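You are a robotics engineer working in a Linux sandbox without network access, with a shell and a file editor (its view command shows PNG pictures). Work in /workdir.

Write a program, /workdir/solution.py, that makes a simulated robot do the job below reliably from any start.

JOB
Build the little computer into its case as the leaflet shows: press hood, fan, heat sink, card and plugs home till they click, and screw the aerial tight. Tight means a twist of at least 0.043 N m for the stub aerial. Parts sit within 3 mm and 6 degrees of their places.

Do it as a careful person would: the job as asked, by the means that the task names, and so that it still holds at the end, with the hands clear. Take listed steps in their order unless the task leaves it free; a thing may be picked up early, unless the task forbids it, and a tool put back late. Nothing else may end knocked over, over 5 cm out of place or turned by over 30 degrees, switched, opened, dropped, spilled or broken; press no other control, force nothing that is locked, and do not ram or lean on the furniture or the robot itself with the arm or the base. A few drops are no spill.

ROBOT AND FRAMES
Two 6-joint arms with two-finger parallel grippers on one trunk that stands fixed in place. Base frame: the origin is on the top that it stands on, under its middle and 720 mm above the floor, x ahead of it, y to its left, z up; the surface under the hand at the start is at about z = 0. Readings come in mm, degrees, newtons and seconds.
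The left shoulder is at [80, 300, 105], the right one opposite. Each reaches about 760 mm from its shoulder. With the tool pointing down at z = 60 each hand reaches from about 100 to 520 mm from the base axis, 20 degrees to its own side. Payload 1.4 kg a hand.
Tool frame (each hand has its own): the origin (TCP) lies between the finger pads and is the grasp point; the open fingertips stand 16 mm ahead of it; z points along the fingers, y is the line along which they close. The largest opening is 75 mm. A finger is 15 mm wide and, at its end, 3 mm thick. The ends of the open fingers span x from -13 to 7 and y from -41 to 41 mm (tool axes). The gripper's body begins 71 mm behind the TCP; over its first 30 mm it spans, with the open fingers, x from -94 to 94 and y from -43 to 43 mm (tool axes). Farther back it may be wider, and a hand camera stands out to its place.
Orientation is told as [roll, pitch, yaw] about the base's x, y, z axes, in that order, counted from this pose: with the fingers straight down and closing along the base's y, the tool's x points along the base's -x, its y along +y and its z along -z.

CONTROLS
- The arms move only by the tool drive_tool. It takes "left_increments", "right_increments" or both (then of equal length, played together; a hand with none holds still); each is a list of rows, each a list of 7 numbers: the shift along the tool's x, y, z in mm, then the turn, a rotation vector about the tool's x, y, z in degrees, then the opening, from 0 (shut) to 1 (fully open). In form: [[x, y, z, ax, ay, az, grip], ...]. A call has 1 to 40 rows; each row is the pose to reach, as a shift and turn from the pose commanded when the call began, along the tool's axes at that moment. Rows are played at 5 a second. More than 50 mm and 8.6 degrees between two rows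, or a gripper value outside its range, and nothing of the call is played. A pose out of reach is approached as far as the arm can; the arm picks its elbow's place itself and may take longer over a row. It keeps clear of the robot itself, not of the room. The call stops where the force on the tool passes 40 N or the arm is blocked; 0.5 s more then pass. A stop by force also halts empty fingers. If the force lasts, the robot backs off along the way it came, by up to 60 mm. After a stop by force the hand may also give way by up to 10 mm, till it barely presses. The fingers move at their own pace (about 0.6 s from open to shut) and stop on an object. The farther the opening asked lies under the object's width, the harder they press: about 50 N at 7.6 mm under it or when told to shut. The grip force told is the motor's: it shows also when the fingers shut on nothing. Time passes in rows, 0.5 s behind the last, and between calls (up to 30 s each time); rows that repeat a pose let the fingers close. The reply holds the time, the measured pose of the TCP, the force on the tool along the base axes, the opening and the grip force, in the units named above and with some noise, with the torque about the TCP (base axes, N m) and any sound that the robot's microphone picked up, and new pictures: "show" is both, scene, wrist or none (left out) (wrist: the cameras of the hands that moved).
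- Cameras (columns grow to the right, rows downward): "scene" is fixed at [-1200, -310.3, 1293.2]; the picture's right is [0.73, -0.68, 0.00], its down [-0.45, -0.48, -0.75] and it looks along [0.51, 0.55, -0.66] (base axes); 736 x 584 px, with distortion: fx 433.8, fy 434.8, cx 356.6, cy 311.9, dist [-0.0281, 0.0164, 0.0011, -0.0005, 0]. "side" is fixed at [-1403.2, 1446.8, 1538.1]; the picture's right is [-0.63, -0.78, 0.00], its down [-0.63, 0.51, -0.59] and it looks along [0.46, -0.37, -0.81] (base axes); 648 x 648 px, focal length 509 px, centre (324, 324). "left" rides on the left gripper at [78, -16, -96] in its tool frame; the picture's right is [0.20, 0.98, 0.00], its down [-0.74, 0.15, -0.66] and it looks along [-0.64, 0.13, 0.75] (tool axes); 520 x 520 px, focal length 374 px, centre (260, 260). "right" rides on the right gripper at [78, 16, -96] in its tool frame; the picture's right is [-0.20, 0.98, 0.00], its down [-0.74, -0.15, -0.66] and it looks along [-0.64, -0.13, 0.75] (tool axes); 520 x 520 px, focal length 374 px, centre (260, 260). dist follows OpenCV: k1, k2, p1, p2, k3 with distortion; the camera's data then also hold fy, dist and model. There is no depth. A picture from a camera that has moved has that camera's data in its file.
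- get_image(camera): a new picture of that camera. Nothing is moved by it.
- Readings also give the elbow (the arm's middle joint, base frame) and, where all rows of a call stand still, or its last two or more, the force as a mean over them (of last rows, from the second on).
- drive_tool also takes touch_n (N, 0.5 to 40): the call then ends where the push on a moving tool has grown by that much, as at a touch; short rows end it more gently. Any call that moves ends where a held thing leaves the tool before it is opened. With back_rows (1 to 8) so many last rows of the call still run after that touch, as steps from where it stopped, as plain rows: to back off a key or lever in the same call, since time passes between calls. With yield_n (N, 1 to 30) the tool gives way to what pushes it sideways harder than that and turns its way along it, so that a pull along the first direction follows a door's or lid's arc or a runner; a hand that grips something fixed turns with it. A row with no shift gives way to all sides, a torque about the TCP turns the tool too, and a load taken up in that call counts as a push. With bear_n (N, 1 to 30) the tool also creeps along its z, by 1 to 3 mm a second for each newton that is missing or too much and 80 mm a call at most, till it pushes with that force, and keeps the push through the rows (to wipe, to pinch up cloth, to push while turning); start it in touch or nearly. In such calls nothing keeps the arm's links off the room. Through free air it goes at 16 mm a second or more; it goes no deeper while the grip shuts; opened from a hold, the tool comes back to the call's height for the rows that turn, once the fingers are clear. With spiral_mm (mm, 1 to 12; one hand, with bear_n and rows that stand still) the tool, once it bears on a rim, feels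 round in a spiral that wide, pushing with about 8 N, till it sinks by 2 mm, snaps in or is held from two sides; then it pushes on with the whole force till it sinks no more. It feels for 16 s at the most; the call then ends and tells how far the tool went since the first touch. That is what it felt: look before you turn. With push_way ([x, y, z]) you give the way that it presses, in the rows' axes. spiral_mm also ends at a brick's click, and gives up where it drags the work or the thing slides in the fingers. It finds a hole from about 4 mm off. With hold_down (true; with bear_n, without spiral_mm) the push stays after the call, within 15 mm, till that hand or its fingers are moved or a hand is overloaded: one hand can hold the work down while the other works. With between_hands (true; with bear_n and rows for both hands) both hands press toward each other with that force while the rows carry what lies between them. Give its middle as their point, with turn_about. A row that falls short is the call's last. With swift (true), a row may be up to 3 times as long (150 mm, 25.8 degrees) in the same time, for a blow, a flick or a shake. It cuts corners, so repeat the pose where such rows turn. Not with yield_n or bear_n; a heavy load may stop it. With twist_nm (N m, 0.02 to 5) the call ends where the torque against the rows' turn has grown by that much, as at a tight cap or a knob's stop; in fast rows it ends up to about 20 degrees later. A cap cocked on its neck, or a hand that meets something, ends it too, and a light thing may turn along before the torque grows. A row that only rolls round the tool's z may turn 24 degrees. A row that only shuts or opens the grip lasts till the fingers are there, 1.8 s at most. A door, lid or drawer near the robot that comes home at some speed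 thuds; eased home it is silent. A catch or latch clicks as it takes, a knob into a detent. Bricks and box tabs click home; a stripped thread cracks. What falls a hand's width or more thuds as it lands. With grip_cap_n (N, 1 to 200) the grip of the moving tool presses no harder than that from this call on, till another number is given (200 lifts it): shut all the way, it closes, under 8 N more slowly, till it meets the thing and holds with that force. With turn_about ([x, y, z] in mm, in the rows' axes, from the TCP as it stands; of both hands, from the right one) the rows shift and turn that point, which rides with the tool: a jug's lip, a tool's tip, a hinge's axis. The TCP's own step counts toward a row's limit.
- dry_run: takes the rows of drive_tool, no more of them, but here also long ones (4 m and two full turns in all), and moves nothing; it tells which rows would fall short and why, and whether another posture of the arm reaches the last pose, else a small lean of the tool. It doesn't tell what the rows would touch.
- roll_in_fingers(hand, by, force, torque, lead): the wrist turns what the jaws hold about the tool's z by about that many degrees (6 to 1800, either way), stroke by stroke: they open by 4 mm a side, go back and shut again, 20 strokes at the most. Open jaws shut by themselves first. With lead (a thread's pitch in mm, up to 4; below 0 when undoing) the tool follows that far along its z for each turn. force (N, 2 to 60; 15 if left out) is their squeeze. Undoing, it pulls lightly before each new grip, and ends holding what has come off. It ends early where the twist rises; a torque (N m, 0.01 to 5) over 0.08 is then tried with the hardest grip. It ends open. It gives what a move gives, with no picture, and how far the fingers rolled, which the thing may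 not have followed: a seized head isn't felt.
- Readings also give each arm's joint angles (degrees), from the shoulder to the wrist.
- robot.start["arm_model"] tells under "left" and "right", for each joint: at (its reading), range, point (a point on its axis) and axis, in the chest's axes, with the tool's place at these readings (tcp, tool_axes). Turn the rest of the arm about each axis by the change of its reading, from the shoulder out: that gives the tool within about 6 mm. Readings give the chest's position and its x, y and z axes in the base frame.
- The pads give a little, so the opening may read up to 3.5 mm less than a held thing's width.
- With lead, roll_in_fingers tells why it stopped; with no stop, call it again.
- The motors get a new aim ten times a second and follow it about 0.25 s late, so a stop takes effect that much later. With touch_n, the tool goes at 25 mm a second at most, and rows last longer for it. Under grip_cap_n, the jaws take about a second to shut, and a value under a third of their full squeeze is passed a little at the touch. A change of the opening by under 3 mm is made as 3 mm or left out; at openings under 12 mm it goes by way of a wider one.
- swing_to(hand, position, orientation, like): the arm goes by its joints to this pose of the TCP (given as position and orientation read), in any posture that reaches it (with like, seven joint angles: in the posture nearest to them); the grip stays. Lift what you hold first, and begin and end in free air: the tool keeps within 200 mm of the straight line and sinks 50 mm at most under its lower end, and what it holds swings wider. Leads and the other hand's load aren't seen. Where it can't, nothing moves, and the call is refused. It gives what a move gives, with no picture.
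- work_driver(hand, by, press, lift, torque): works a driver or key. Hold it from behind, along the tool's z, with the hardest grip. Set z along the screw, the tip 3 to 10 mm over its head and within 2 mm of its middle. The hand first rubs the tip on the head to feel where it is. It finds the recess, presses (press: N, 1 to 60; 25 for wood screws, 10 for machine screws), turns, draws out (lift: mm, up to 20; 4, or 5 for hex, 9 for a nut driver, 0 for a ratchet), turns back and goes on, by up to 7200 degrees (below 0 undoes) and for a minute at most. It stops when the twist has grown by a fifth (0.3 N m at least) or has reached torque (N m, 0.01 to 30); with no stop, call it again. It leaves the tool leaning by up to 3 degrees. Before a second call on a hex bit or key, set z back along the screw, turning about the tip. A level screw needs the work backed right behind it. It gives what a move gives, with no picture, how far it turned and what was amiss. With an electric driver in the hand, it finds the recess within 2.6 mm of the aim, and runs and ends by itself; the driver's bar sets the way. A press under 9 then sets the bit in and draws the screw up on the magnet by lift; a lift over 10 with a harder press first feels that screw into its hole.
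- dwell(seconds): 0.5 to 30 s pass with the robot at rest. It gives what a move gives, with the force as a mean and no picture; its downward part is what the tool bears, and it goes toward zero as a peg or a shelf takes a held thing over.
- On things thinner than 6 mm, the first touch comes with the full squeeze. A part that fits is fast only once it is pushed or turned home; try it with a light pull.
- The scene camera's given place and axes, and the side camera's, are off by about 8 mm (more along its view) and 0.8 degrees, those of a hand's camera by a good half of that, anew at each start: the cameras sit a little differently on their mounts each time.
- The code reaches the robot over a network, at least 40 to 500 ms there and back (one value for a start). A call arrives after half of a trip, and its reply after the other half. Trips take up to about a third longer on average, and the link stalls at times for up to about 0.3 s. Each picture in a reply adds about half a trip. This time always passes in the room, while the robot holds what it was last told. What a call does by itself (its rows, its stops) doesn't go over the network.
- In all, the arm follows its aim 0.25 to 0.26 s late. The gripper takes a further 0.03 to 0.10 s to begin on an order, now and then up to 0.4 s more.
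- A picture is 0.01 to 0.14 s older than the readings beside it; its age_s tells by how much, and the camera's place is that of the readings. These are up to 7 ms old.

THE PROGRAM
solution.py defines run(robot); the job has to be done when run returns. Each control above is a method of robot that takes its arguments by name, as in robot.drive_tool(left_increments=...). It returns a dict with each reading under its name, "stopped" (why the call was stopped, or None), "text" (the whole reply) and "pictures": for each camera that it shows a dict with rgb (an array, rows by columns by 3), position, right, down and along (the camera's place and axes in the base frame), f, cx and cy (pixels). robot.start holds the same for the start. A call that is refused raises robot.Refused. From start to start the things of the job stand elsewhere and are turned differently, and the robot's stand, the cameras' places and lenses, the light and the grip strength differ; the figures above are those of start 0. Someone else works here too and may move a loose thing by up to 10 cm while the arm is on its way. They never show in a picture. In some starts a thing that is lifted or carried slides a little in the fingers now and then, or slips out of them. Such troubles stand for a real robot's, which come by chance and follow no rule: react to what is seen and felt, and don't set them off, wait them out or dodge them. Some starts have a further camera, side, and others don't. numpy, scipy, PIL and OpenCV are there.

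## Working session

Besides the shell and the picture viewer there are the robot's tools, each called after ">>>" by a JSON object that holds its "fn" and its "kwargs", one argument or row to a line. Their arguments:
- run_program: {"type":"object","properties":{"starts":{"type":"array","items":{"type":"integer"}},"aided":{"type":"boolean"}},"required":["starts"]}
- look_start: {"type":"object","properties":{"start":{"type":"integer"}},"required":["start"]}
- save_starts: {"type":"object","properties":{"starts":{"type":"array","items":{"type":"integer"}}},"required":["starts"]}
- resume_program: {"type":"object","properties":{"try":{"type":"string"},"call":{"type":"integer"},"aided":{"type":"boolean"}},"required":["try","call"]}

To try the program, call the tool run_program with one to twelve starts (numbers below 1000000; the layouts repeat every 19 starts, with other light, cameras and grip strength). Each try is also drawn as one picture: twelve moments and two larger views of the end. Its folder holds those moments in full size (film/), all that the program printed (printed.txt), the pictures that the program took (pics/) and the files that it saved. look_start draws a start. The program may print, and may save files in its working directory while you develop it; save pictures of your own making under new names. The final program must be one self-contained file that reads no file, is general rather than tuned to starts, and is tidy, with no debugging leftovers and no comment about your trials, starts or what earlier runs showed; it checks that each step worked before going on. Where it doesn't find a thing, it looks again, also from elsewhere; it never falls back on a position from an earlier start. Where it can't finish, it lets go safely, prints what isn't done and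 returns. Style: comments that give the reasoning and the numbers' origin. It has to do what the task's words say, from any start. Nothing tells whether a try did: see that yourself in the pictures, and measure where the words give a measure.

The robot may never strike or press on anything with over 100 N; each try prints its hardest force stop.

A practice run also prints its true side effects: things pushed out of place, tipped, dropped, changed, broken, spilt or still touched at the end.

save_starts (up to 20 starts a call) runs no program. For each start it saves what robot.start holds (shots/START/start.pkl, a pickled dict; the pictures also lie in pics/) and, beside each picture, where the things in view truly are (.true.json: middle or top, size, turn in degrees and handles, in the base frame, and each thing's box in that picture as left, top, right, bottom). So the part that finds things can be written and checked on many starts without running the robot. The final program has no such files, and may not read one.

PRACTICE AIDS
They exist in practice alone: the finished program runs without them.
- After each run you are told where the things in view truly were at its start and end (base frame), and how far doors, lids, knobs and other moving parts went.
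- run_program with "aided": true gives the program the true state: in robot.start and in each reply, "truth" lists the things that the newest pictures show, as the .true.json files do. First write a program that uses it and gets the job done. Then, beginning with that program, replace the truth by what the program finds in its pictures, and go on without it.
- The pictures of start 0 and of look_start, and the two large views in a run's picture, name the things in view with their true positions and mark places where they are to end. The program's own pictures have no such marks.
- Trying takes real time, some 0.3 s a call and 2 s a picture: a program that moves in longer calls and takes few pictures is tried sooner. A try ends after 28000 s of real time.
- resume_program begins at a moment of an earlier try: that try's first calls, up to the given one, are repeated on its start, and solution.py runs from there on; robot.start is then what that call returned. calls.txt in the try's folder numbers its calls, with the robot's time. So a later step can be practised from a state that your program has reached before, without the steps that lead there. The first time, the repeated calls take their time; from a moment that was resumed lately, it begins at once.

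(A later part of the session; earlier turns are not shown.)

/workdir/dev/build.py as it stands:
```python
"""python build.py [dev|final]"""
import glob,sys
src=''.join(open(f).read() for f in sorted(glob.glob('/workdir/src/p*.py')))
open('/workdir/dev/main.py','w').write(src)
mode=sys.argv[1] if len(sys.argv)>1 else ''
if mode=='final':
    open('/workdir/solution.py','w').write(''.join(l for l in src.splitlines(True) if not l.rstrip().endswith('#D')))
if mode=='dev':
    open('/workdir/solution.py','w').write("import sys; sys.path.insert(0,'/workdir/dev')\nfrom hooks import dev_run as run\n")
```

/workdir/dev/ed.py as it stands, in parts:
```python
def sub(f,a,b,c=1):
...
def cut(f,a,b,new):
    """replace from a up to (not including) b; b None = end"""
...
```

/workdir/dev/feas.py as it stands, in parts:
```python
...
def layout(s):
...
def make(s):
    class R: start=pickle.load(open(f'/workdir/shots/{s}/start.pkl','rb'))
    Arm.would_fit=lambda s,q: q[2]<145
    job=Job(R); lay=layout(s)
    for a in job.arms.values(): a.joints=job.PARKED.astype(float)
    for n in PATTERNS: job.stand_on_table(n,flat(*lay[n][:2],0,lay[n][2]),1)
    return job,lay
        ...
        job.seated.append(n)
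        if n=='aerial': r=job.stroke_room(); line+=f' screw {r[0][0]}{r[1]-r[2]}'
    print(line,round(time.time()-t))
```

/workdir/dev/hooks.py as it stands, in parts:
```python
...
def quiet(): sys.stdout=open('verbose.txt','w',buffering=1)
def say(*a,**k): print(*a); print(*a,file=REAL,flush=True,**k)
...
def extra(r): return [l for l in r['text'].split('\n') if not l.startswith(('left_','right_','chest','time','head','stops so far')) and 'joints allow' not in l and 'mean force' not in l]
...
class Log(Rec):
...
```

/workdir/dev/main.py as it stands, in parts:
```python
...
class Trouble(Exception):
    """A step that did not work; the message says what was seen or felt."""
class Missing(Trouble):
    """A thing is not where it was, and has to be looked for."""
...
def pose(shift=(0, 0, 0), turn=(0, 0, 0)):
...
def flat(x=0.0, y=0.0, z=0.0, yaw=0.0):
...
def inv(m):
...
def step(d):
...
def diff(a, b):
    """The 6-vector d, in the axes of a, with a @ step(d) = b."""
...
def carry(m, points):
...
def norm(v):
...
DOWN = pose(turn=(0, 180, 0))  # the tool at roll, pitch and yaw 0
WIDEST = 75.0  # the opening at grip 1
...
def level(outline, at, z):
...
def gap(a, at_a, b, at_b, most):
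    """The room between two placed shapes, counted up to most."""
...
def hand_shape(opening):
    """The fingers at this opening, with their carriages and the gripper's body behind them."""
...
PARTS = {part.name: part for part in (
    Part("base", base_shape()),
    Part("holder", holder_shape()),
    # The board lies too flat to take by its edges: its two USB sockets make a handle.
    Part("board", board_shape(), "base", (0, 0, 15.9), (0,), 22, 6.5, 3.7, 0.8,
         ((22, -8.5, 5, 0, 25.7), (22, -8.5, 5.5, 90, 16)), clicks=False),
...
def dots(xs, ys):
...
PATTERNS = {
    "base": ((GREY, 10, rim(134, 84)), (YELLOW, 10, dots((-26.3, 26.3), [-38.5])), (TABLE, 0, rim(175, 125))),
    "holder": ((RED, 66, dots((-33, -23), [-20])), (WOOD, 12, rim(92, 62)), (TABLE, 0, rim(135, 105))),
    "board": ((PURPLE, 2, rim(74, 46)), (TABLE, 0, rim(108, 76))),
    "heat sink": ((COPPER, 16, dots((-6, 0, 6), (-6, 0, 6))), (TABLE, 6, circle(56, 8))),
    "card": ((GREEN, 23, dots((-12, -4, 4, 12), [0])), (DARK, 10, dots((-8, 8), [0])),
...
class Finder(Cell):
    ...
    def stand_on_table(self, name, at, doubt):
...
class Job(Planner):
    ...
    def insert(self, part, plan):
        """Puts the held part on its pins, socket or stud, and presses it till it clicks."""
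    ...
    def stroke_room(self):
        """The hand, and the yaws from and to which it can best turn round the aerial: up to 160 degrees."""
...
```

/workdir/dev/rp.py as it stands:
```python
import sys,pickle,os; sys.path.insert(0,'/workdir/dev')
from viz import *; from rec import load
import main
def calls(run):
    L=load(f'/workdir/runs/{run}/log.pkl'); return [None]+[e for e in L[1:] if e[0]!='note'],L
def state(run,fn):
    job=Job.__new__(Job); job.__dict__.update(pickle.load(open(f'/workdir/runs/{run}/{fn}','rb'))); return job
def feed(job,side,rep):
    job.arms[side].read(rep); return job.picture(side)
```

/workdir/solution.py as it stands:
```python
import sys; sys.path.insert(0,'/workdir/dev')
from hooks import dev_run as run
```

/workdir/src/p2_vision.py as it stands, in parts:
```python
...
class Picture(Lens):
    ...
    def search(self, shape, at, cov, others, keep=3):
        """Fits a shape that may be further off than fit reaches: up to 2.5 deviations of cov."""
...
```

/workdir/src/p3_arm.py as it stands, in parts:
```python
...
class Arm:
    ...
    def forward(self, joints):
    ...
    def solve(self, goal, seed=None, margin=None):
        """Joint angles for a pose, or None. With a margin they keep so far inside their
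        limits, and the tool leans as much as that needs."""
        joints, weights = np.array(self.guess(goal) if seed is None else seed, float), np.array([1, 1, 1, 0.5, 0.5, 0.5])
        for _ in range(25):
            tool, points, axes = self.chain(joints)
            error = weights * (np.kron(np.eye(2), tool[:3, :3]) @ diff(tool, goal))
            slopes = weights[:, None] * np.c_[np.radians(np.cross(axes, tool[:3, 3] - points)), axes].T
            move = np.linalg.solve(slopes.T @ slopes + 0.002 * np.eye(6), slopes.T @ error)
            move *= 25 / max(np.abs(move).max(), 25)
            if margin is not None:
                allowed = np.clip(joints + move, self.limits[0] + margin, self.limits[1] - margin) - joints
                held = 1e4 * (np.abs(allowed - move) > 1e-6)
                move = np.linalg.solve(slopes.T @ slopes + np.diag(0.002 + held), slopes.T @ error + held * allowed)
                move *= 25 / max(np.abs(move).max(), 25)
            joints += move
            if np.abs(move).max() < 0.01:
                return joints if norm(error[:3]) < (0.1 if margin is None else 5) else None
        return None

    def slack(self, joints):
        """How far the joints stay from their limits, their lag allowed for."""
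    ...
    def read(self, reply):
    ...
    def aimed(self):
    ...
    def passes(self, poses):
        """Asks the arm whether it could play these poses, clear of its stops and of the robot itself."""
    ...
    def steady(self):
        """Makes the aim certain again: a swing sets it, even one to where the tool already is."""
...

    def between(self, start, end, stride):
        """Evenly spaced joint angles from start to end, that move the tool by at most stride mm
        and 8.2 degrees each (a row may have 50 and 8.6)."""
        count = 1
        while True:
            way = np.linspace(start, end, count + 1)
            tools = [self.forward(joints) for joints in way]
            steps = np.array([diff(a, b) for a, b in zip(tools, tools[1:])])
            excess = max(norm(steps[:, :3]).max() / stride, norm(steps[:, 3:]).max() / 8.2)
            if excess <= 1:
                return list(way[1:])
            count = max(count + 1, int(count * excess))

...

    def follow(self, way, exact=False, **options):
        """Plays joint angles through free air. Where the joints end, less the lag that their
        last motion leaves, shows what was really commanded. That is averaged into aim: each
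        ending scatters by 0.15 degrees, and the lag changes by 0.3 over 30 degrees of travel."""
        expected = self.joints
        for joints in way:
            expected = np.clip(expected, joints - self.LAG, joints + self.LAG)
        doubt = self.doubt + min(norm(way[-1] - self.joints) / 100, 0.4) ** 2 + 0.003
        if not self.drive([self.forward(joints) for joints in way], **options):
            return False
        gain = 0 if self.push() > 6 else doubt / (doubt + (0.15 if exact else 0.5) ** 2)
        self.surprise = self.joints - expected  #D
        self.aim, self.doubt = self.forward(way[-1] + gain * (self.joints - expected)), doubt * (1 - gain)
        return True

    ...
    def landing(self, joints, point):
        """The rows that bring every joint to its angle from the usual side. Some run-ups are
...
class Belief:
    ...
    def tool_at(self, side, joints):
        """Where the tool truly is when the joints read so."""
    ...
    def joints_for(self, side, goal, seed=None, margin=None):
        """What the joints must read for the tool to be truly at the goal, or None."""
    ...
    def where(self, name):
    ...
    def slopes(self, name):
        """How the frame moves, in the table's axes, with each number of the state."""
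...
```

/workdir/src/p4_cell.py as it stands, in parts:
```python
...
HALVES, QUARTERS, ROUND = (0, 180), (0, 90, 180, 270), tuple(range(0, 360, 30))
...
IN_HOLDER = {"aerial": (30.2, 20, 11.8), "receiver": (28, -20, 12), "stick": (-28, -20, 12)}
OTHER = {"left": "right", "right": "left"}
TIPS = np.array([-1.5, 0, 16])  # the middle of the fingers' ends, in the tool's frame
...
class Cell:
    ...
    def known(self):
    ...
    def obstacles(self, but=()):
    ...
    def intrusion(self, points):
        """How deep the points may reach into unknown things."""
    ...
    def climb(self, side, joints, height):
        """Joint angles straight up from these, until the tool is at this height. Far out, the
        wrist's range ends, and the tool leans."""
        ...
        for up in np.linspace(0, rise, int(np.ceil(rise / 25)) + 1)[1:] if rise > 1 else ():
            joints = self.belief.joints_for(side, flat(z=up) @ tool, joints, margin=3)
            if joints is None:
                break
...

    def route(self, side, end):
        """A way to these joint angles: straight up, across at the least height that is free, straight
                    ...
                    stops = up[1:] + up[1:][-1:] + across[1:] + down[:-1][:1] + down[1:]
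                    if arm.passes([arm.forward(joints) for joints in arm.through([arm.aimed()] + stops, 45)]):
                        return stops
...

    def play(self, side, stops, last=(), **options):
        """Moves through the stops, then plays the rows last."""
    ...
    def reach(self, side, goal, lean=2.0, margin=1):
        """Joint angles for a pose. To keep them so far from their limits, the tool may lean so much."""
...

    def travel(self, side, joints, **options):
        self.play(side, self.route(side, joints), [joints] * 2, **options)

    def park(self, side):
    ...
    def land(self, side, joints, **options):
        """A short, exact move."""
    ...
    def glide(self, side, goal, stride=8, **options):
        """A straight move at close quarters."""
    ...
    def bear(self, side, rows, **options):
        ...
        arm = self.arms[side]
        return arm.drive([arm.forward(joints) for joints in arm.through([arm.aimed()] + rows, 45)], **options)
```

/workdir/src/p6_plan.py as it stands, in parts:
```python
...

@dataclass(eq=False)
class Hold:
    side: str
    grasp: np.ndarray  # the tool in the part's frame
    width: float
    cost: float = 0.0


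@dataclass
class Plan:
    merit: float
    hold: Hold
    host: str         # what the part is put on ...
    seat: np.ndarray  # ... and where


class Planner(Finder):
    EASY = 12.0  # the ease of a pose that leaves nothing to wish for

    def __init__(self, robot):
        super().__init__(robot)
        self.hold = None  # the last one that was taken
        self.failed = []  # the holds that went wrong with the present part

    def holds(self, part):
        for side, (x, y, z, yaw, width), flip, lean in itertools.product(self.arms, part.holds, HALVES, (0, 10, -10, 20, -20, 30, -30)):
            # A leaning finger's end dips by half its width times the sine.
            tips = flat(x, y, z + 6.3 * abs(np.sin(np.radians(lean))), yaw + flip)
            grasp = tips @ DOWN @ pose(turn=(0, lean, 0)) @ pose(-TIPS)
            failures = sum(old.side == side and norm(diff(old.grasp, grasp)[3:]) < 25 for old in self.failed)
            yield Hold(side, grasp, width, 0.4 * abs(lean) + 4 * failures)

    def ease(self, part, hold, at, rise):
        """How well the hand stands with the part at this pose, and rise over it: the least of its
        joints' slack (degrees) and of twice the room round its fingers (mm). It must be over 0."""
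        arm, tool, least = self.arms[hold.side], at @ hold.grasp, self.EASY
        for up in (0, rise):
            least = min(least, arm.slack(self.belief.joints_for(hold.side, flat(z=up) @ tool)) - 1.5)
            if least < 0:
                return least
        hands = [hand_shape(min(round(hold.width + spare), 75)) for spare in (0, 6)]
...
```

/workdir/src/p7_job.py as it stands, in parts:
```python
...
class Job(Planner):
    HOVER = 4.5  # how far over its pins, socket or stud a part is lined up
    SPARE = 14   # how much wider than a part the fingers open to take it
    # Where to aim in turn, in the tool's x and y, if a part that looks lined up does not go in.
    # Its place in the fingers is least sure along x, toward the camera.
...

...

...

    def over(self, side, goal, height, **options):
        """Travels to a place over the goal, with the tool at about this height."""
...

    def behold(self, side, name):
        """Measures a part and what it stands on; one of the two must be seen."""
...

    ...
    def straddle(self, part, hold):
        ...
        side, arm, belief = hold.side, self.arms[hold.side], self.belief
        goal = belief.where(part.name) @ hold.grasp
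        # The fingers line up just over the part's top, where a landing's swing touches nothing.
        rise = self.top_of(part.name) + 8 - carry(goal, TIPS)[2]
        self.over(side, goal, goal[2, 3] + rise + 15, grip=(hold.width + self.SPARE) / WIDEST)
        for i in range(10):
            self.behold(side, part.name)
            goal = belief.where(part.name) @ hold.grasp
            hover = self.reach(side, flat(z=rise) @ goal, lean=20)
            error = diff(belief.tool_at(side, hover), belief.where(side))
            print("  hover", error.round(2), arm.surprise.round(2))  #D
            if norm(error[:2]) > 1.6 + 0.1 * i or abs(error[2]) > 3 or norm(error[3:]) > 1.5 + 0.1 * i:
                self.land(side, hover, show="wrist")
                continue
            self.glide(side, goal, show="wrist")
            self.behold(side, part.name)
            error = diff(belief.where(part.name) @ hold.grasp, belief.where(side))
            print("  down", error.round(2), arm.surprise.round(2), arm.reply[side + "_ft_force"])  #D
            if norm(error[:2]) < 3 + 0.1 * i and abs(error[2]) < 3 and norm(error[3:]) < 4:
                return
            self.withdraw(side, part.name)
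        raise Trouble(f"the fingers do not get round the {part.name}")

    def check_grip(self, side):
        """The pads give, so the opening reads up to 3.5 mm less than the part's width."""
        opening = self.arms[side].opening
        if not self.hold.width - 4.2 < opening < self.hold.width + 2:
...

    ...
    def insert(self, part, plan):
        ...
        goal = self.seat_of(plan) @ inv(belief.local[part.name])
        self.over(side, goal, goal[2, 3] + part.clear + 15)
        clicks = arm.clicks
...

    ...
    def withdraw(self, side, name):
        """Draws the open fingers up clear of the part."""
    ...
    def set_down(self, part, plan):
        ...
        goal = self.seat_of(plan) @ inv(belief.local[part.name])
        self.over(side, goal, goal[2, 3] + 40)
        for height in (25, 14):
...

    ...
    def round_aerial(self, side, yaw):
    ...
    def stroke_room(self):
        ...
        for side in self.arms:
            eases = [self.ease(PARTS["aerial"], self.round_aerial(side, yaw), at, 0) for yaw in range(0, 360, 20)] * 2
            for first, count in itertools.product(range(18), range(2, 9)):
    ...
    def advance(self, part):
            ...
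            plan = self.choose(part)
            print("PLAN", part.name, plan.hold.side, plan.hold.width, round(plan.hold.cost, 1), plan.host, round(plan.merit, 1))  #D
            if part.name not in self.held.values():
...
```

```bash
cd /workdir/dev; cat > _e.py <<'E'
from ed import *
f='src/p3_arm.py'
cut(f,'''            move = np.linalg.solve(slopes.T @ slopes + 0.002 * np.eye(6)''','''            joints += move''','''            held, allowed = np.zeros(6), np.zeros(6)
            for _ in range(1 if margin is None else 3):
                move = np.linalg.solve(slopes.T @ slopes + np.diag(0.002 + held), slopes.T @ error + held * allowed)
                move *= 25 / max(np.abs(move).max(), 25)
                if margin is not None:
                    clipped = np.clip(joints + move, self.limits[0] + margin, self.limits[1] - margin) - joints
                    over = np.abs(clipped - move) > 1e-6
                    held[over], allowed[over] = 1e4, clipped[over]
''')
f='src/p4_cell.py'
sub(f,'''    def travel(self, side, joints, **options):''','''    def above(self, side, goal, rise):
        """Joint angles from which the hand sees the goal, and can come straight down to it."""
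        return self.climb(side, self.reach(side, goal), max(goal[2, 3] + rise + 15, 100))[-1]

    def travel(self, side, joints, **options):''')
sub(f,'joints, margin=3)','joints, margin=4)')
f='src/p6_plan.py'
cut(f,'@dataclass(eq=False)',None,'''@dataclass(eq=False)
class Hold:
    side: str
    grasp: np.ndarray  # the tool in the part's frame
    width: float
    lean: float = 0.0  # from upright, about the line along which the fingers close


@dataclass
class Plan:
    merit: float
    hold: Hold
    host: str         # what the part is put on ...
    seat: np.ndarray  # ... and where


class Planner(Finder):
    EASY = 12.0   # the ease of a pose that leaves nothing to wish for
    SPARE = 14    # how much wider than a part the fingers open to take it
    HOVER = 4.5   # how far over its pins, socket or stud a part is lined up
    LEANING = 0.2  # the ease that a degree of lean costs, in taking and again in pressing
    # A closer look changes the joints' angles by about this much; the arm must have room for it.
    SWAY = np.array([(a, 0, 0, 0, b, 0) for a in (1.3, -1.3) for b in (2.5, -2.5)]
                    + [(0, 1.3, 2, 2.5, 0, 0), (0, -1.3, 2, 2.5, 0, 0), (0, 1.3, -2, -2.5, 0, 0)])

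    def __init__(self, robot):
        super().__init__(robot)
        self.hold = None  # the last one that was taken
        self.failed = []  # the holds that went wrong with the present part

    def holds(self, part):
        # Beyond 35 degrees of lean the gripper's body or its camera would come down on the table.
        for side, (x, y, z, yaw, width), flip, lean in itertools.product(self.arms, part.holds, HALVES, (0, 10, -10, 20, -20, 28, -28, 35, -35)):
            # A leaning finger's end dips by half its width times the sine.
            tips = flat(x, y, z + 6.3 * abs(np.sin(np.radians(lean))), yaw + flip)
            yield Hold(side, tips @ DOWN @ pose(turn=(0, lean, 0)) @ pose(-TIPS), width, abs(lean))

    def blame(self, hold):
        """What speaks against a hold because it, or one like it, has gone wrong."""
        return sum(np.interp(norm(diff(old.grasp, hold.grasp)[3:]), (0, 40), (7, 0)) for old in self.failed if old.side == hold.side)

    def ease(self, part, hold, at, rise, spare):
        """How well the hand stands with the part at this pose, and rise over it: the least of its
        joints' slack (degrees) and of twice the room round its fingers (mm). It must be over 0."""
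        arm, tool, least = self.arms[hold.side], at @ hold.grasp, self.EASY
        for up in (0, rise):
            least = min(least, arm.slack(self.belief.joints_for(hold.side, flat(z=up) @ tool)) - 1)
            if least < 0:
                return least
        hands = [hand_shape(min(round(hold.width + more), 75)) for more in (0, spare)]
        least = min(least, 2 * min(gap(hand, tool, *other, 8) for other in self.obstacles([part.name]) for hand in hands) - 1)
        # The map takes shadows for things too, so it only speaks against a pose, and rules none out.
        return least / (1 + max(self.intrusion(carry(tool, hands[1].sparse)) + 10, 0) / 10)

    def clearing(self, part, hold):
        """How far the hand must rise from a hold for its fingers to be 8 mm over the part's top."""
        return part.shape.high[2] + 8 - carry(hold.grasp, TIPS)[2]

    def gets_there(self, hold, at, rise, sway):
        """Asks the arm whether it can come to work on a part at this pose, and from rise over it.
        Only the arm knows how near it comes to its own stand, the mast and the other arm."""
        side, arm, goal = hold.side, self.arms[hold.side], at @ hold.grasp
        try:
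            top, hover, joints = self.above(side, goal, rise), self.reach(side, flat(z=rise) @ goal, 25, 5), self.reach(side, goal)
            way = [top, arm.landing(hover, TIPS)[0], hover] + [q + sway * self.SWAY for q in (hover, joints)]
            way = list(np.clip(np.vstack(way), arm.limits[0] + 1, arm.limits[1] - 1))
            stops = arm.through([arm.aimed(), top], 150, 25)
            if not arm.passes([arm.forward(q) for q in stops + way]):
                # It may be the direct way there that is blocked, and not the place.
                stops = arm.through([arm.aimed()] + self.route(side, top), 150, 25) if not arm.passes([arm.forward(q) for q in stops]) else None
                return bool(stops) and arm.passes([arm.forward(q) for q in stops + way])
            return bool(self.route(side, top))
        except Trouble:
            return False

    def takes(self, part):
        """The holds by which the part can be taken as it stands, with their merits, the best first."""
        if part.name in self.held.values():
            return [(0.0, Hold(self.hold.side, inv(self.belief.local[part.name]), self.hold.width))]
        eases = [(self.ease(part, hold, self.belief.where(part.name), 20, self.SPARE), hold) for hold in self.holds(part)]
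        takes = [(min(ease - self.EASY / 2, 0) - self.LEANING * hold.lean - self.blame(hold), hold) for ease, hold in eases if ease > 0]
        return sorted(takes, key=lambda take: -take[0])

    def seatings(self, part, takes):
        """The plans that put the part in its place by one of these holds, the best first."""
        plans = []
        for (merit, hold), turn in itertools.product(takes, part.turns):
            seat = flat(*part.seat, turn)
            ease = self.ease(part, hold, self.belief.where(part.host) @ seat, part.clear, 6)
            if ease > 0:
                plans.append(Plan(merit + ease - self.LEANING * hold.lean, hold, part.host, seat))
        return sorted(plans, key=lambda plan: -plan.merit)

    def free_spots(self, part):
        """Poses on the table with 15 mm of bare table round the part, the nearest first."""
        here, things = self.belief.where(part.name), self.obstacles([part.name])
        # Only between the other things is there sure to be table; a wall has its colour too.
        ys = [self.belief.where(name)[1, 3] for name in self.known()]
        spots = dots(range(120, 461, 30), np.arange(min(ys) - 30, max(ys) + 31, 30))
        spots = spots[norm(np.abs(spots) - (60, 300)) > 170]
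        size = part.shape.high - part.shape.low + 30
        floor = level(dots(*(np.linspace(-s / 2, s / 2, int(s / 8) + 2) for s in size[:2])), (0, 0), 0)
        for spot, yaw in itertools.product(spots[np.argsort(norm(spots - here[:2, 3]))], range(0, 360 // len(part.turns), 30)):
            at = flat(*spot, 0, yaw)
            if self.intrusion(carry(at, floor)) < 0 and all(gap(part.shape, at, *other, 20) >= 20 for other in things):
                yield at

    def relays(self, part, firsts, seconds):
        """Plans that set the part down where it can be taken anew for its place, each with that
        second hold. They come as the spots do, the easy ones at once and the others at the end."""
        others = []
        for at in self.free_spots(part) if firsts and seconds else ():
            puts = [(self.ease(part, hold, at, 25, 7), merit, hold) for merit, hold in firsts]
            for (put, merit, hold), second in itertools.product([put for put in puts if put[0] > 1], seconds):
                take = self.ease(part, second.hold, at, 20, self.SPARE)
                total = merit + second.merit + min(put - self.EASY / 2, 0) + min(take - self.EASY / 2, 0)
                if take > 1 and total > firsts[0][0] + seconds[0].merit - 1:
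                    yield Plan(total, hold, "table", at), second.hold
                elif take > 1:
                    others.append((Plan(total, hold, "table", at), second.hold))
        yield from sorted(others, key=lambda other: -other[0].merit)

    def best_plan(self, part, sway):
        """A wrist rolls only 118 degrees each way, so a part that fits one way round may have
        to be set down and taken again; that is also worth it for much more ease."""
        @functools.cache
        def can_take(hold):
            return self.held[hold.side] or self.gets_there(hold, self.belief.where(part.name), self.clearing(part, hold), sway)

        def can_put(plan):
            return self.gets_there(plan.hold, self.belief.where(plan.host) @ plan.seat, part.clear, sway)

        takes = self.takes(part)
        direct = next((plan for plan in self.seatings(part, takes) if can_take(plan.hold) and can_put(plan)), None)
        if part.name in IN_HOLDER or direct and direct.merit > 2:
            return direct
        firsts = list(itertools.islice((take for take in takes if can_take(take[1])), 3))
        seconds = self.seatings(part, [(-self.LEANING * hold.lean, hold) for hold in self.holds(part)]) if firsts else []
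        for relay, second in itertools.islice(self.relays(part, firsts, list(itertools.islice(filter(can_put, seconds), 4))), 40):
            if direct and relay.merit < direct.merit + 4:
                break
            if can_put(relay) and self.gets_there(second, relay.seat, self.clearing(part, second), sway):
                return relay
        return direct

    def choose(self, part):
        for side in self.arms:
            self.park(side)
        plan = self.best_plan(part, 1) or self.best_plan(part, 0.3)
        if not plan:
            raise Missing(f"no hand can bring the {part.name} to its place")
        return plan
''')
f='src/p3_arm.py'
cut(f,'    def between(self','    def follow(','''    def between(self, start, end, stride, turn):
        count = 1
        while True:
            way = np.linspace(start, end, count + 1)
            tools = [self.forward(joints) for joints in way]
            steps = np.array([diff(a, b) for a, b in zip(tools, tools[1:])])
            excess = max(norm(steps[:, :3]).max() / stride, norm(steps[:, 3:]).max() / turn)
            if excess <= 1:
                return list(way[1:])
            count = max(count + 1, int(count * excess))

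    def through(self, stops, stride=45, turn=8.2):
        """Joint angles from the first stop through the others, that move the tool by at most
        stride mm and turn degrees each (a row may have 50 and 8.6)."""
        return [joints for start, end in zip(stops, stops[1:]) for joints in self.between(start, end, stride, turn)]

''')
f='src/p4_cell.py'
sub(f,'arm.through([arm.aimed()] + stops, 45)','arm.through([arm.aimed()] + stops)',2)
sub(f,'arm.through([arm.aimed()] + rows, 45)','arm.through([arm.aimed()] + rows)')
f='src/p7_job.py'
sub(f,'''    HOVER = 4.5  # how far over its pins, socket or stud a part is lined up
    SPARE = 14   # how much wider than a part the fingers open to take it
''','')
cut(f,'    def over(self','    def behold(','''    def over(self, side, goal, rise, **options):
        self.park(OTHER[side])
        self.travel(side, self.above(side, goal, rise), show="wrist", **options)

''')
cut(f,'''        goal = belief.where(part.name) @ hold.grasp
        # The fingers line up''','    def check_grip(','''        # The fingers line up just over the part's top, where a landing's swing touches nothing.
        rise = self.clearing(part, hold)
        self.over(side, belief.where(part.name) @ hold.grasp, rise, grip=(hold.width + self.SPARE) / WIDEST)
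        for i in range(10):
            self.behold(side, part.name)
            hover = self.reach(side, flat(z=rise) @ belief.where(part.name) @ hold.grasp, lean=25, margin=5)
            error = diff(belief.tool_at(side, hover), belief.where(side))
            print("  hover", error.round(2), arm.surprise.round(2))  #D
            if norm(error[:2]) > 1.8 + 0.2 * i or abs(error[2]) > 3 + 0.2 * i or norm(error[3:]) > 1.8 + 0.2 * i:
                self.land(side, hover, show="wrist")
                continue
            for j in range(3):
                self.glide(side, belief.where(part.name) @ hold.grasp, show="wrist")
                self.behold(side, part.name)
                error = diff(belief.where(part.name) @ hold.grasp, belief.where(side))
                print("  down", error.round(2), arm.surprise.round(2), arm.reply[side + "_ft_force"])  #D
                if norm(error[:2]) < 2.6 + 0.4 * j + 0.1 * i and abs(error[2]) < 2.5 + 0.6 * j and norm(error[3:]) < 4:
                    return
                if abs(error[1]) > 5 or error[2] < -7:  # a finger may stand on the part
                    break
            self.withdraw(side, part.name)
        raise Trouble(f"the fingers do not get round the {part.name}")

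''')
sub(f,'self.over(side, goal, goal[2, 3] + part.clear + 15)','self.over(side, goal, part.clear)')
sub(f,'self.over(side, goal, goal[2, 3] + 40)','self.over(side, goal, 25)')
sub(f,'round(plan.hold.cost, 1)','plan.hold.lean')
sub(f,'self.round_aerial(side, yaw), at, 0) for','self.round_aerial(side, yaw), at, 0, self.SPARE) for')
E
python _e.py; python build.py; sed -i 's/Arm.would_fit=lambda s,q: q\[2\]<145/Arm.passes=lambda s,p: True/; s/for a in job.arms.values(): a.joints=job.PARKED.astype(float)/for a in job.arms.values(): a.joints=job.PARKED.astype(float); a.tool=a.aim=a.forward(a.joints); a.limits[1,3]=86.5/' feas.py; (python feas.py 0 1 2 3 4 5 6 7 8 9 > /tmp/f1 2>&1 & python feas.py 10 11 12 13 14 15 16 17 18 > /tmp/f2 2>&1; wait); cat /tmp/f1 /tmp/f2
```

```text
 0 base(347.0, 18.0, -91.0)  boar:l8 heat:l6 card:l10 hood:l9 fan:l7 aeri:r7 screw r80 rece:r-5 stic:r4 7
 1 base(288.0, -62.0, -103.0)  boar:r8T[120.    40.86] boar:r12 heat:l6 card:r11 hood:l11T[330.    70.86] hood:r11 fan:r7 aeri:r12 screw r160 rece:r3 stic:r6 11
 2 base(305.0, 17.0, -1.0)  boar:l12 heat:r6 card:r7 hood:l12 fan:r7 aeri:r6 screw l160 rece:l0 stic:l6 8
 3 base(328.0, -59.0, 72.0)  boar:r11 heat:r0 card:r11 hood:l11T[270.    90.67] hood:r11 fan:r7 aeri:r8 screw r160 rece:r8 stic:r6 16
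 4 base(152.0, -57.0, 107.0)  boar:l12 heat:l6 card:l11 hood:l12 fan:l7 aeri:r12 screw r160 rece:r11 stic:r12 9
 5 base(301.0, -321.0, 83.0)  boar:r12 heat:r6 card:r10 hood:r8 fan:r7 aeri:r12 screw r160 rece:r11 stic:r12 7
 6 base(288.0, 92.0, 6.0)  boar:l12 heat:l6 card:l11 hood:l12 fan:l7 aeri:r4 screw l160 rece:r-5 stic:r4 7
 7 base(276.0, 92.0, -173.0)  boar:r8 heat:l6 card:l11 hood:l12T[330. 234.] hood:l12 fan:r7T[ 240. -156.] fan:l7 aeri:r8 screw l160 rece:r2 stic:l4 13
 8 base(187.0, 14.0, 170.0)  boar:l12 heat:l6 card:l11 hood:l12 fan:l6 aeri:r12 screw r160 rece:r11 stic:r7 9
 9 base(180.0, 9.0, -42.0)  boar:l11 heat:l1T[120. 113.] heat:l6 card:r11 hood:l12 fan:l7 aeri:r11 screw r160 rece:r-5 stic:l4 10
10 base(251.0, 11.0, 171.0)  boar:l12 heat:l6 card:r7 hood:l12 fan:r7 aeri:r12 screw r160 rece:r8 stic:r6 8
11 base(335.0, -60.0, -104.0)  boar:l6 heat:r6 card:r11 hood:l6 fan:r7 aeri:r11 screw r160 rece:r-4 stic:r4 8
12 base(183.0, 33.0, 178.0)  boar:l9 heat:l6 card:r3 hood:l12 fan:l7 aeri:r12 screw r160 rece:r9 stic:r6 8
13 base(260.0, 138.0, -93.0)  boar:l12 heat:r4T[180.    25.52] heat:l6 card:l6 hood:l12 fan:l7 aeri:l12 screw l160 rece:r3 stic:l4 11
14 base(268.0, 28.0, 98.0)  boar:l11 heat:l6 card:l11 hood:l12 fan:l7 aeri:r8 screw l160 rece:r3 stic:r6 8
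15 base(338.0, -267.0, -100.0)  boar:r12 heat:r6 card:r11 hood:r12 fan:r7 aeri:r12 screw r160 rece:r-5 stic:r4 7
16 base(309.0, 2.0, -72.0)  boar:r12 heat:l6 card:r9 hood:l10T[210. 105.] hood:r10 fan:r6 aeri:r8 screw r160 rece:l-4 stic:l7 33
17 base(319.0, 64.0, -94.0)  boar:l12 heat:l6 card:l11 hood:l12T[450.   308.99] hood:l12 fan:l7 aeri:r6 screw l160 rece:r-2 stic:r4 9
18 base(258.0, -10.0, -174.0)  boar:l12 heat:r6 card:r11 hood:l7 fan:r7 aeri:r12 screw r160 rece:r11 stic:r8 7
```

```bash
cd /workdir/dev; cat > probe.py <<'E'
import sys,time; sys.path.insert(0,'/workdir/dev')
from hooks import *
from feas import layout
def plan_all(job,lay,tag):
    for n in list(job.belief.parent):
        if n in PARTS: del job.belief.parent[n]
    job.seated=[]
    for n in PATTERNS: job.stand_on_table(n,flat(*lay[n][:2],0,lay[n][2]),1)
    line=f'{tag} '; t=time.time()
    for n,part in PARTS.items():
        if not part.host: continue
        for k in range(3):
            n0=job.robot.n
            p=job.best_plan(part,1); tight=''
            if not p: p=job.best_plan(part,.3); tight='!'
            if not p: line+=f' {n[:4]}:NONE{lay.get(n)}'; job.belief.put(n,part.host,flat(*part.seat),[1]*6); break
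            line+=f' {n[:4]}:{p.hold.side[0]}{p.merit:.0f}{tight}'+(f'L{p.hold.lean}' if p.hold.lean else '')+(f'T{p.seat[:2,3].round()}' if p.host=='table' else '')+(f'({job.robot.n-n0})' if job.robot.n-n0>4 else '')
            job.belief.put(n,p.host,p.seat,[1]*6)
            if p.host!='table': break
        job.seated.append(n)
        if n=='aerial': r=job.stroke_room(); line+=f' screw {r[0][0]}{r[1]-r[2]}'
    say(line,round(time.time()-t))
def run(robot):
    quiet(); robot=Log(robot); job=Job(robot)
    for side in job.arms: job.play(side,[job.PARKED]*3)
    for a in job.arms.values():
        a.limits[1,3]=86.5
        t=time.time(); b=a.reply['time_s']; q=a.joints.copy(); a.steady(); say('steady',time.time()-t,a.reply['time_s']-b,a.joints-q,extra(a.reply))
    t=time.time(); a.passes([a.forward(q) for q in a.through([a.joints,np.array([40,30,80,60,90,60.])],10)]); say('dry',time.time()-t)
    odd=int(os.getcwd()[-1])%2
    for s in range(odd,19,2): plan_all(job,layout(s),s)
E
echo "import sys; sys.path.insert(0,'/workdir/dev')
from probe import run" > ../solution.py
```

```text
(no output)
```

>>> {"fn": "run_program", "kwargs": {
  "starts": [0,1],
  "aided": true
}}

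```text
start 0: the program ran to its end; ended at 509 s after 1161 calls; force stops 0; side effects: none; picture: runs/022_start0/film.png
truly, at the start (base frame, mm): case base middle [347.0, 18.0, 12.0], turned -91.0 degrees; computer board middle [77.0, 140.0, 9.0], turned 129.0 degrees; heat sink middle [415.0, 247.0, 9.0], turned -121.0 degrees; servo card middle [214.0, 29.0, 13.0], turned 20.0 degrees; case hood middle [297.0, 203.0, 22.0], turned 93.0 degrees; cooling fan middle [159.0, -54.0, 8.0], turned -70.0 degrees; stub aerial middle [311.0, -218.0, 58.0], turned -99.0 degrees; trackball receiver middle [272.0, -209.0, 37.0], turned -99.0 degrees; memory stick middle [281.0, -154.0, 41.0], turned -99.0 degrees; wrist rest middle [307.0, 430.0, 12.0], turned 0.0 degrees; plug holder middle [296.0, -185.0, 11.0], turned -99.0 degrees; small dish middle [232.0, 345.0, 11.0], turned -90.0 degrees; trackball ball middle [221.0, -330.0, 25.0], turned 10.0 degrees; small dish middle [221.0, -330.0, 11.0], turned -92.0 degrees; leaflet middle [533.0, -109.0, 118.0], turned -90.0 degrees; key cap middle [347.0, 520.0, 8.0], turned -90.0 degrees
truly, at the end (base frame, mm): case base middle [347.0, 18.0, 12.0], turned -91.0 degrees; computer board middle [77.0, 140.0, 9.0], turned 129.0 degrees; heat sink middle [415.0, 247.0, 9.0], turned -121.0 degrees; servo card middle [214.0, 29.0, 13.0], turned 20.0 degrees; case hood middle [297.0, 203.0, 22.0], turned 93.0 degrees; cooling fan middle [159.0, -54.0, 8.0], turned -70.0 degrees; stub aerial middle [311.0, -218.0, 58.0], turned -99.0 degrees; trackball receiver middle [272.0, -209.0, 37.0], turned -99.0 degrees; memory stick middle [281.0, -154.0, 41.0], turned -99.0 degrees; trackball ball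 middle [221.0, -330.0, 25.0], turned 10.0 degrees; small dish middle [232.0, 345.0, 11.0], turned -90.0 degrees; small dish middle [221.0, -330.0, 11.0], turned -92.0 degrees; wrist rest middle [307.0, 430.0, 12.0], turned 0.0 degrees; plug holder middle [296.0, -185.0, 11.0], turned -99.0 degrees; key cap middle [347.0, 520.0, 8.0], turned -90.0 degrees; switch board middle [222.0, 545.0, 7.0], turned -90.0 degrees
steady 0.7617907524108887 3.3999999999999995 [ 0.01 -0.01  0.07 -0.07 -0.1   0.01] []
steady 1.2736737728118896 2.0 [ 0.04 -0.    0.03 -0.02 -0.11 -0.06] []
dry 0.3329017162322998
0  boar:l10!T[120. 112.](112) boar:r11 heat:l6 card:l10 hood:l9 fan:l7 aeri:r7L10 screw r80 rece:r-5L20 stic:r4L20 77
2  boar:r8L10(10) heat:l6(6) card:r7 hood:l12 fan:r7 aeri:r6L10 screw l160 rece:r-5L20(15) stic:l6L10 37
4  boar:l12 heat:l6 card:l11 hood:l12 fan:l7 aeri:r12 screw r160 rece:r11 stic:r12 26
6  boar:l12 heat:l6 card:l11 hood:l12 fan:l7(16) aeri:r4L20 screw l160 rece:r-5L35 stic:r4L20 29
8  boar:l12 heat:l6 card:l11 hood:l12 fan:l6!(22) aeri:r12(98) screw r160 rece:r11 stic:r7 83
10  boar:l12 heat:l6 card:r4L28T[ 240. -252.](48) card:r11 hood:l12 fan:r7 aeri:r11(98) screw r160 rece:r8 stic:r6L10 90
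12  boar:NONE(34.0, 153.0, 120.0) heat:l6 card:NONE(149.0, -291.0, 51.0) hood:l12 fan:l7 aeri:r12 screw r160 rece:r9 stic:r6L10 168
14  boar:l11(6) heat:l6 card:l11 hood:l12 fan:l7 aeri:r8L10 screw l160 rece:r3 stic:r6L10 22
16  boar:r12 heat:l6 card:r9 hood:l10T[210. 105.](18) hood:r10 fan:r6 aeri:r8L10 screw r160 rece:r-5L20(14) stic:r4L20(28) 92
18  boar:l12 heat:r6 card:r11 hood:l12T[330. 196.](60) hood:l12 fan:r7 aeri:r12 screw r160 rece:r11 stic:r8 46

start 1: the program ran to its end; ended at 433 s after 1753 calls; force stops 0; side effects: none; picture: runs/022_start1/film.png
truly, at the start (base frame, mm): case base middle [288.0, -62.0, 12.0], turned -103.0 degrees; computer board middle [90.0, 26.0, 9.0], turned -87.0 degrees; heat sink middle [249.0, 114.0, 9.0], turned 117.0 degrees; servo card middle [148.0, -135.0, 13.0], turned 64.0 degrees; case hood middle [355.0, 101.0, 22.0], turned 152.0 degrees; cooling fan middle [166.0, -46.0, 8.0], turned -168.0 degrees; stub aerial middle [243.0, -259.0, 58.0], turned -104.0 degrees; memory stick middle [218.0, -193.0, 41.0], turned -104.0 degrees; trackball ball middle [354.0, -361.0, 25.0], turned 16.0 degrees; small dish middle [354.0, -361.0, 11.0], turned -86.0 degrees; wrist rest middle [307.0, 380.0, 12.0], turned 0.0 degrees; small dish middle [232.0, 295.0, 11.0], turned -90.0 degrees; key cap middle [347.0, 470.0, 8.0], turned -90.0 degrees; plug holder middle [231.0, -225.0, 11.0], turned -104.0 degrees; resin ball middle [427.0, 535.0, 33.0], turned -90.0 degrees; ball rest middle [427.0, 535.0, 6.0], turned -90.0 degrees
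truly, at the end (base frame, mm): case base middle [288.0, -62.0, 12.0], turned -103.0 degrees; computer board middle [90.0, 26.0, 9.0], turned -87.0 degrees; heat sink middle [249.0, 114.0, 9.0], turned 117.0 degrees; servo card middle [148.0, -135.0, 13.0], turned 64.0 degrees; case hood middle [355.0, 101.0, 22.0], turned 152.0 degrees; cooling fan middle [166.0, -46.0, 8.0], turned -168.0 degrees; stub aerial middle [243.0, -259.0, 58.0], turned -104.0 degrees; memory stick middle [218.0, -193.0, 41.0], turned -104.0 degrees; wrist rest middle [307.0, 380.0, 12.0], turned 0.0 degrees; trackball ball middle [354.0, -361.0, 25.0], turned 16.0 degrees; small dish middle [232.0, 295.0, 11.0], turned -90.0 degrees; small dish middle [354.0, -361.0, 11.0], turned -86.0 degrees; plug holder middle [231.0, -225.0, 11.0], turned -104.0 degrees; key cap middle [347.0, 470.0, 8.0], turned -90.0 degrees; switch board middle [222.0, 495.0, 7.0], turned -90.0 degrees; key cap middle [347.0, 535.0, 8.0], turned -90.0 degrees
steady 0.6042144298553467 2.9000000000000004 [ 0.03  0.08 -0.01  0.03 -0.1   0.03] []
steady 0.607811689376831 1.7000000000000002 [ 0.03  0.04  0.01 -0.05 -0.11 -0.07] []
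dry 0.731438398361206
1  boar:l8L20T[120.  71.](40) boar:r12 heat:l6 card:r11 hood:l11T[330.  71.](18) hood:r11 fan:r7 aeri:r12 screw r160 rece:NONENone stic:r4L20(26) 101
3  boar:r11 heat:r-4!L28T[ 120. -119.](90) heat:r6(14) card:r11 hood:l11T[270.  91.](18) hood:r11 fan:r7 aeri:r8 screw r160 rece:r8 stic:r6L10 77
5  boar:r12 heat:r2L10(10) card:r3L20(8) hood:r8L10 fan:r7(6) aeri:r12 screw r160 rece:r11 stic:r12 20
7  boar:r8L10 heat:l6 card:l11 hood:l12T[330. 234.](30) hood:l12 fan:r7T[ 240. -126.](36) fan:l7(14) aeri:r8L10 screw l160 rece:r2L10 stic:l4L20 54
9  boar:l11 heat:l1L28T[120. 113.](22) heat:l6 card:r11 hood:l12 fan:l2!L10(269) aeri:r12 screw r160 rece:r-5L20 stic:r4L20(14) 173
11  boar:l6L10 heat:r6 card:r11 hood:l6L10 fan:r7 aeri:r11 screw r160 rece:l-5L35(73) stic:r4L20 39
13  boar:l12T[120. 116.](64) boar:l12 heat:l-9!L28(458) card:l5L28T[240. 266.](40) card:l11 hood:l12 fan:l7 aeri:l12(14) screw l160 rece:l-5L20(99) stic:l4L20 342
15  boar:r12 heat:r6 card:r11 hood:r12 fan:r7 aeri:r12 screw r160 rece:r-5L20 stic:r4L20 17
17  boar:l12 heat:l6 card:l11 hood:l12T[450. 309.](18) hood:l12 fan:l7 aeri:r6L10 screw l160 rece:r-5L20(16) stic:r4L20 32
```

```bash
cd /workdir/dev; cat > _t.py <<'E'
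from rp import *
import re,collections
for run in ('022_start0','022_start1'):
    C,L=calls(run)
    class R: start=L[0][2]
    job=Job(R); cnt=collections.Counter(); data=[]
    for e in C[1:]:
        if e[0]=='swing_to':
            a=job.arms[e[1]['hand']]; a.aim=a.tool; a.read(e[2])
        elif e[0]=='drive_tool':
            for a in job.arms.values(): a.read(e[2])
        elif e[0]=='dry_run':
            side=list(e[1])[0].split('_')[0]; a=job.arms[side]; rows=e[1][side+'_increments']
            m=re.search(r'fall short: row ([\d, ]+) \(row (\d+): (.*?);',e[2]['text'])
            q=job.PARKED.astype(float); qs=[]
            for r in rows:
                q2=a.solve(a.aim@step(np.array(r[:6])),q); q=q if q2 is None else q2; qs.append(q)
            if m:
                k=int(m[2])-1; cnt[m[3], 'way' if k<len(rows)-17 else 'place']+=1
                data.append((side,m[3],k-len(rows),qs[k],a.forward(qs[k])[:3,3],[int(x)-1-len(rows) for x in m[1].split(',')]))
    print(cnt)
    pickle.dump(data,open(f'/tmp/{run}.pkl','wb'))
    seen=set()
    for d in data:
        key=(d[0],d[1],*np.round(d[3]/25).astype(int))
        if key not in seen and len(seen)<45: seen.add(key); print(d[0][0],d[1][-14:],d[2],d[3].round(),d[4].round(),len(d[5]),d[5][-1])
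E
python _t.py
```

```text
Counter({('joint 6 at its end (1 is at the shoulder)', 'place'): 210, ("the arm would meet the robot's body", 'place'): 178, ('joint 4 at its end (1 is at the shoulder)', 'place'): 143, ('the arm would meet the other arm', 'place'): 74, ('joint 6 at its end (1 is at the shoulder)', 'way'): 24, ("the arm would meet the robot's body", 'way'): 17, ('joint 4 at its end (1 is at the shoulder)', 'way'): 14, ('the arm would meet the other arm', 'way'): 8, ('joint 4, 6 at its end (1 is at the shoulder)', 'place'): 2})
l e robot's body -16 [ 96. -24. 139.  62.  88. -44.] [ 70. 160.  53.] 16 -1
l e robot's body -16 [ 88. -32. 143.  61.  80. -53.] [ 73. 161.  53.] 16 -1
l e robot's body -10 [ 78. -18. 142.  62.  90.  27.] [ 65. 185.  35.] 4 -2
l e robot's body -10 [ 74.  -7. 136.  66.  86.  22.] [ 65. 183.  38.] 4 -2
l e robot's body -16 [103. -14. 135.  65.  94. -38.] [ 68. 159.  53.] 16 -1
r  the other arm -18 [ 89.  47.  41.  82.  84. -39.] [ 73. 161. 104.] 16 -1
r  the other arm -18 [88. 46. 43. 82. 97. 48.] [ 67. 161. 104.] 17 -1
r e robot's body -14 [ 88.  36.  75.  53.  79. -40.] [ 72. 160.  44.] 9 -1
r e robot's body -16 [ 90.  35.  71.  58. 103.  49.] [ 66. 161.  67.] 16 -1
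r e robot's body -15 [85. 55. 42. 81. 90. 46.] [ 69. 163.  45.] 15 -1
r e robot's body -13 [ 86.  31.  86.  42.  68. -41.] [ 58. 159.  44.] 5 -1
l e robot's body -10 [ 68.  19. 123.  78.  80.  14.] [ 68. 175.  45.] 4 -2
r e robot's body -13 [ 84.  27.  94.  33.  63. -41.] [ 60. 158.  44.] 5 -1
l  the shoulder) -18 [  79.  -16.  123.   72.   90. -101.] [144. 101. 101.] 18 -1
l e robot's body -2 [ 56.  -8. 137.  54.  90. -15.] [157. 177.  23.] 1 -2
l e robot's body -3 [ 66. -18. 146.  57.  90. -95.] [162. 182.  13.] 2 -2
l e robot's body -13 [ 55. -20. 139.  51.  84. -17.] [159. 156.  42.] 11 -2
r e robot's body -3 [ 87.  29.  96.  61.  90. -59.] [117.  35.  11.] 1 -3
l  the shoulder) -18 [ 76.  42.  52.  83.  90. -99.] [ 218. -141.  104.] 18 -1
l  the shoulder) -4 [ 72.  37.  54.  82.  91. -95.] [ 244. -120.  129.] 4 -1
l e robot's body -3 [84. 50. 60. 75. 90. -1.] [ 101. -107.   10.] 2 -1
l  the shoulder) -18 [ 90.  37.  60.  82.  90. -86.] [ 104. -129.  103.] 18 -1
l  the shoulder) -2 [ 86.  35.  62.  82.  90. -82.] [ 136. -115.  109.] 2 -1
l  the shoulder) -2 [ 86.  34.  63.  82.  90. -82.] [ 136. -113.  115.] 2 -1
l  the shoulder) -4 [ 86.  33.  62.  82.  90. -82.] [ 136. -115.  128.] 4 -1
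l  the shoulder) -4 [ 86.  31.  62.  82.  90. -82.] [ 136. -112.  134.] 4 -1
l e robot's body -13 [81. 53. 46. 80. 87. 96.] [  90. -192.   45.] 2 -6
r e robot's body -16 [ 75. -26. 141.  63.  88. -32.] [ 110. -186.   51.] 16 -1
r e robot's body -10 [ 54. -23. 145.  64.  90.  37.] [  95. -206.   33.] 4 -2
r e robot's body -16 [ 80. -15. 136.  66.  93. -27.] [ 109. -184.   51.] 16 -1
l e robot's body -16 [84. 38. 67. 52. 91. 10.] [ 110. -185.   67.] 16 -1
r e robot's body -16 [ 83.  -4. 132.  69.  96. -22.] [ 108. -182.   51.] 16 -1
l e robot's body -16 [84. 31. 82. 38. 93. 10.] [ 110. -184.   65.] 16 -1
l e robot's body -16 [85. 25. 93. 25. 95.  9.] [ 109. -184.   64.] 16 -1
r  the shoulder) -18 [ 80.   9.  95.  76.  90. -90.] [160.   1. 127.] 18 -1
r e robot's body -16 [ 27. -15. 134.  69.  89.  -7.] [ 168. -250.   62.] 16 -1
r e robot's body -16 [ 25. -26. 139.  66.  88.  -8.] [ 166. -251.   61.] 16 -1
r e robot's body -10 [ 29.   0. 132.  73.  92.  -5.] [ 150. -260.   50.] 8 -2
r  the shoulder) -18 [ 75.  11. 107.  59. 118. -96.] [257.  -8. 103.] 18 -1
r  the shoulder) -3 [ 75.  10. 103.  63. 118. -96.] [256.  -8. 123.] 3 -1
r  the shoulder) -4 [ 75.   9.  99.  68. 118. -96.] [256.  -8. 143.] 4 -1
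l  the other arm -16 [80. 52. 42. 57. 99. 21.] [ 164. -247.   79.] 16 -1
r e robot's body -16 [  12.  -34.  142.   77.   69. -113.] [ 171. -255.   61.] 15 -1
r e robot's body -16 [ -7. -26. 141.  70.  80.  49.] [ 168. -252.   63.] 14 -2
r e robot's body -10 [-17.  -5. 142.  72.  73.  35.] [ 149. -251.   50.] 4 -2
Counter({('joint 4 at its end (1 is at the shoulder)', 'place'): 475, ('joint 6 at its end (1 is at the shoulder)', 'place'): 404, ("the arm would meet the robot's body", 'place'): 80, ('the arm would meet the other arm', 'place'): 55, ('joint 6 at its end (1 is at the shoulder)', 'way'): 54, ('joint 4 at its end (1 is at the shoulder)', 'way'): 30, ('joint 4, 6 at its end (1 is at the shoulder)', 'place'): 19, ("the arm would meet the robot's body", 'way'): 16, ('the arm would meet the other arm', 'way'): 6, ('joint 4, 6 at its end (1 is at the shoulder)', 'way'): 2})
r e robot's body -6 [ 93.  37.  84.  69. 105. -57.] [121.  59.  24.] 3 -2
r e robot's body -6 [83. 24. 99. 57. 88. -8.] [96. 21. 25.] 1 -6
r e robot's body -3 [ 83.  23. 103.  59.  90. -37.] [121.  -7.  14.] 1 -3
r e robot's body -7 [ 93.  44.  72.  74. 110. -57.] [133.  91.  31.] 7 -1
r  the shoulder) -18 [  63.   -2.  114.   62.  110. -105.] [280. -82. 117.] 18 -1
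r  the shoulder) -3 [  63.   -2.  113.   63.  110. -105.] [280. -82. 123.] 3 -1
r  the shoulder) -4 [  63.   -2.  109.   68.  110. -105.] [280. -82. 143.] 4 -1
r  the shoulder) -18 [  57.    0.  109.   67.  100. -110.] [283. -82. 116.] 18 -1
r  the shoulder) -18 [  52.    4.  103.   73.   91. -114.] [285. -83. 115.] 13 -1
r  the shoulder) -18 [  67.   -2.  118.   58.  118. -101.] [278. -81. 117.] 18 -1
r  the shoulder) -4 [  67.   -3.  113.   64.  118. -101.] [278. -81. 143.] 4 -1
r  the shoulder) -4 [  67.   -3.  109.   69.  118. -101.] [278. -82. 163.] 4 -1
r  the shoulder) -18 [  55.  -28.  132.   73.   99. -111.] [ 218. -192.  110.] 16 -1
r e robot's body -16 [ 31. -19. 139.  69.  87.   7.] [ 136. -237.   55.] 16 -1
r e robot's body -12 [ 30.  -5. 136.  69.  90.   7.] [ 141. -246.   42.] 7 -2
r e robot's body -18 [ 79. -24. 134.  83. 102. -33.] [ 132. -236.  100.] 18 -1
l  the other arm -18 [ 85.  38.  62.  45. 101.  15.] [ 129. -233.  106.] 18 -1
r e robot's body -10 [ 31.   5. 134.  74.  87.   6.] [ 120. -248.   46.] 3 -3
r e robot's body -7 [ 32.  -3. 139.  64.  88.   7.] [ 137. -240.   24.] 6 -2
r  the shoulder) -18 [ 84. -20. 126.  73.  90. -96.] [ 122. -118.  101.] 18 -1
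r e robot's body -3 [ 63.  -8. 139.  54.  90.   4.] [ 121. -174.   15.] 2 -2
r e robot's body -10 [ 78. -18. 142.  62.  90. -71.] [ 129. -174.   34.] 4 -2
r e robot's body -10 [ 49. -20. 143.  63.  90.  80.] [ 117. -168.   33.] 4 -2
r e robot's body -15 [-42. -21. 139.  62.  90. -27.] [ 143. -402.   50.] 13 -2
r e robot's body -10 [-38.  -9. 136.  68.  94. -23.] [ 128. -389.   46.] 7 -2
r e robot's body -10 [ 26. -15. 140.  60.  90. -28.] [ 182. -264.   33.] 4 -2
l  the shoulder) -18 [  63.   -6.  122.   57.  109. -112.] [273.  90. 102.] 18 -1
l  the shoulder) -18 [  73.   45.   47.   82.   90. -107.] [ 242. -156.  104.] 18 -1
l  the shoulder) -5 [  64.   37.   53.   82.   91. -102.] [303. -99. 138.] 5 -1
l e robot's body -6 [ 82.  -9. 137.  44.  60. -74.] [47. 66. 25.] 2 -3
l  the shoulder) -18 [101.  33.  68.  79.  90. -76.] [  21. -106.  103.] 18 -1
l e robot's body -10 [90. 32. 87. 67. 90. 93.] [ 18. -84.  26.] 4 -2
r  the shoulder) -18 [113. -14. 122.  71.  90. -70.] [  21. -104.  101.] 18 -1
r  the shoulder) -9 [104. -25. 107.  83.  92. -62.] [  58. -109.  201.] 9 -1
r  the shoulder) -8 [110. -26. 104.  83.  93. -65.] [  39. -102.  220.] 8 -1
r e robot's body -8 [ 89. -12. 134.  55.  90.  86.] [ 19. -83.  45.] 2 -1
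r  the shoulder) -18 [104. -16. 123.  71.  80. -78.] [  24. -104.  102.] 18 -1
r  the shoulder) -8 [102. -25. 107.  83.  83. -71.] [  42. -106.  201.] 8 -1
r e robot's body -8 [ 99. -12. 133.  57. 100.  96.] [ 12. -84.  45.] 4 -1
l  the shoulder) -18 [ 97.  30.  70.  77.  80. -80.] [  24. -106.  103.] 18 -1
l  the shoulder) -4 [ 92.  29.  66.  82.  81. -76.] [ 58. -98. 127.] 4 -1
l e robot's body -10 [85. 32. 88. 65. 80. 88.] [ 19. -85.  26.] 4 -2
l  the shoulder) -2 [101.  34.  66.  82.  99. -68.] [  54. -100.  109.] 2 -1
r e robot's body -8 [ 80. -10. 135.  54.  80.  77.] [ 24. -84.  44.] 2 -1
r e robot's body -19 [104.  -9. 119.  74.  98. -54.] [  71. -101.  109.] 19 -1
```

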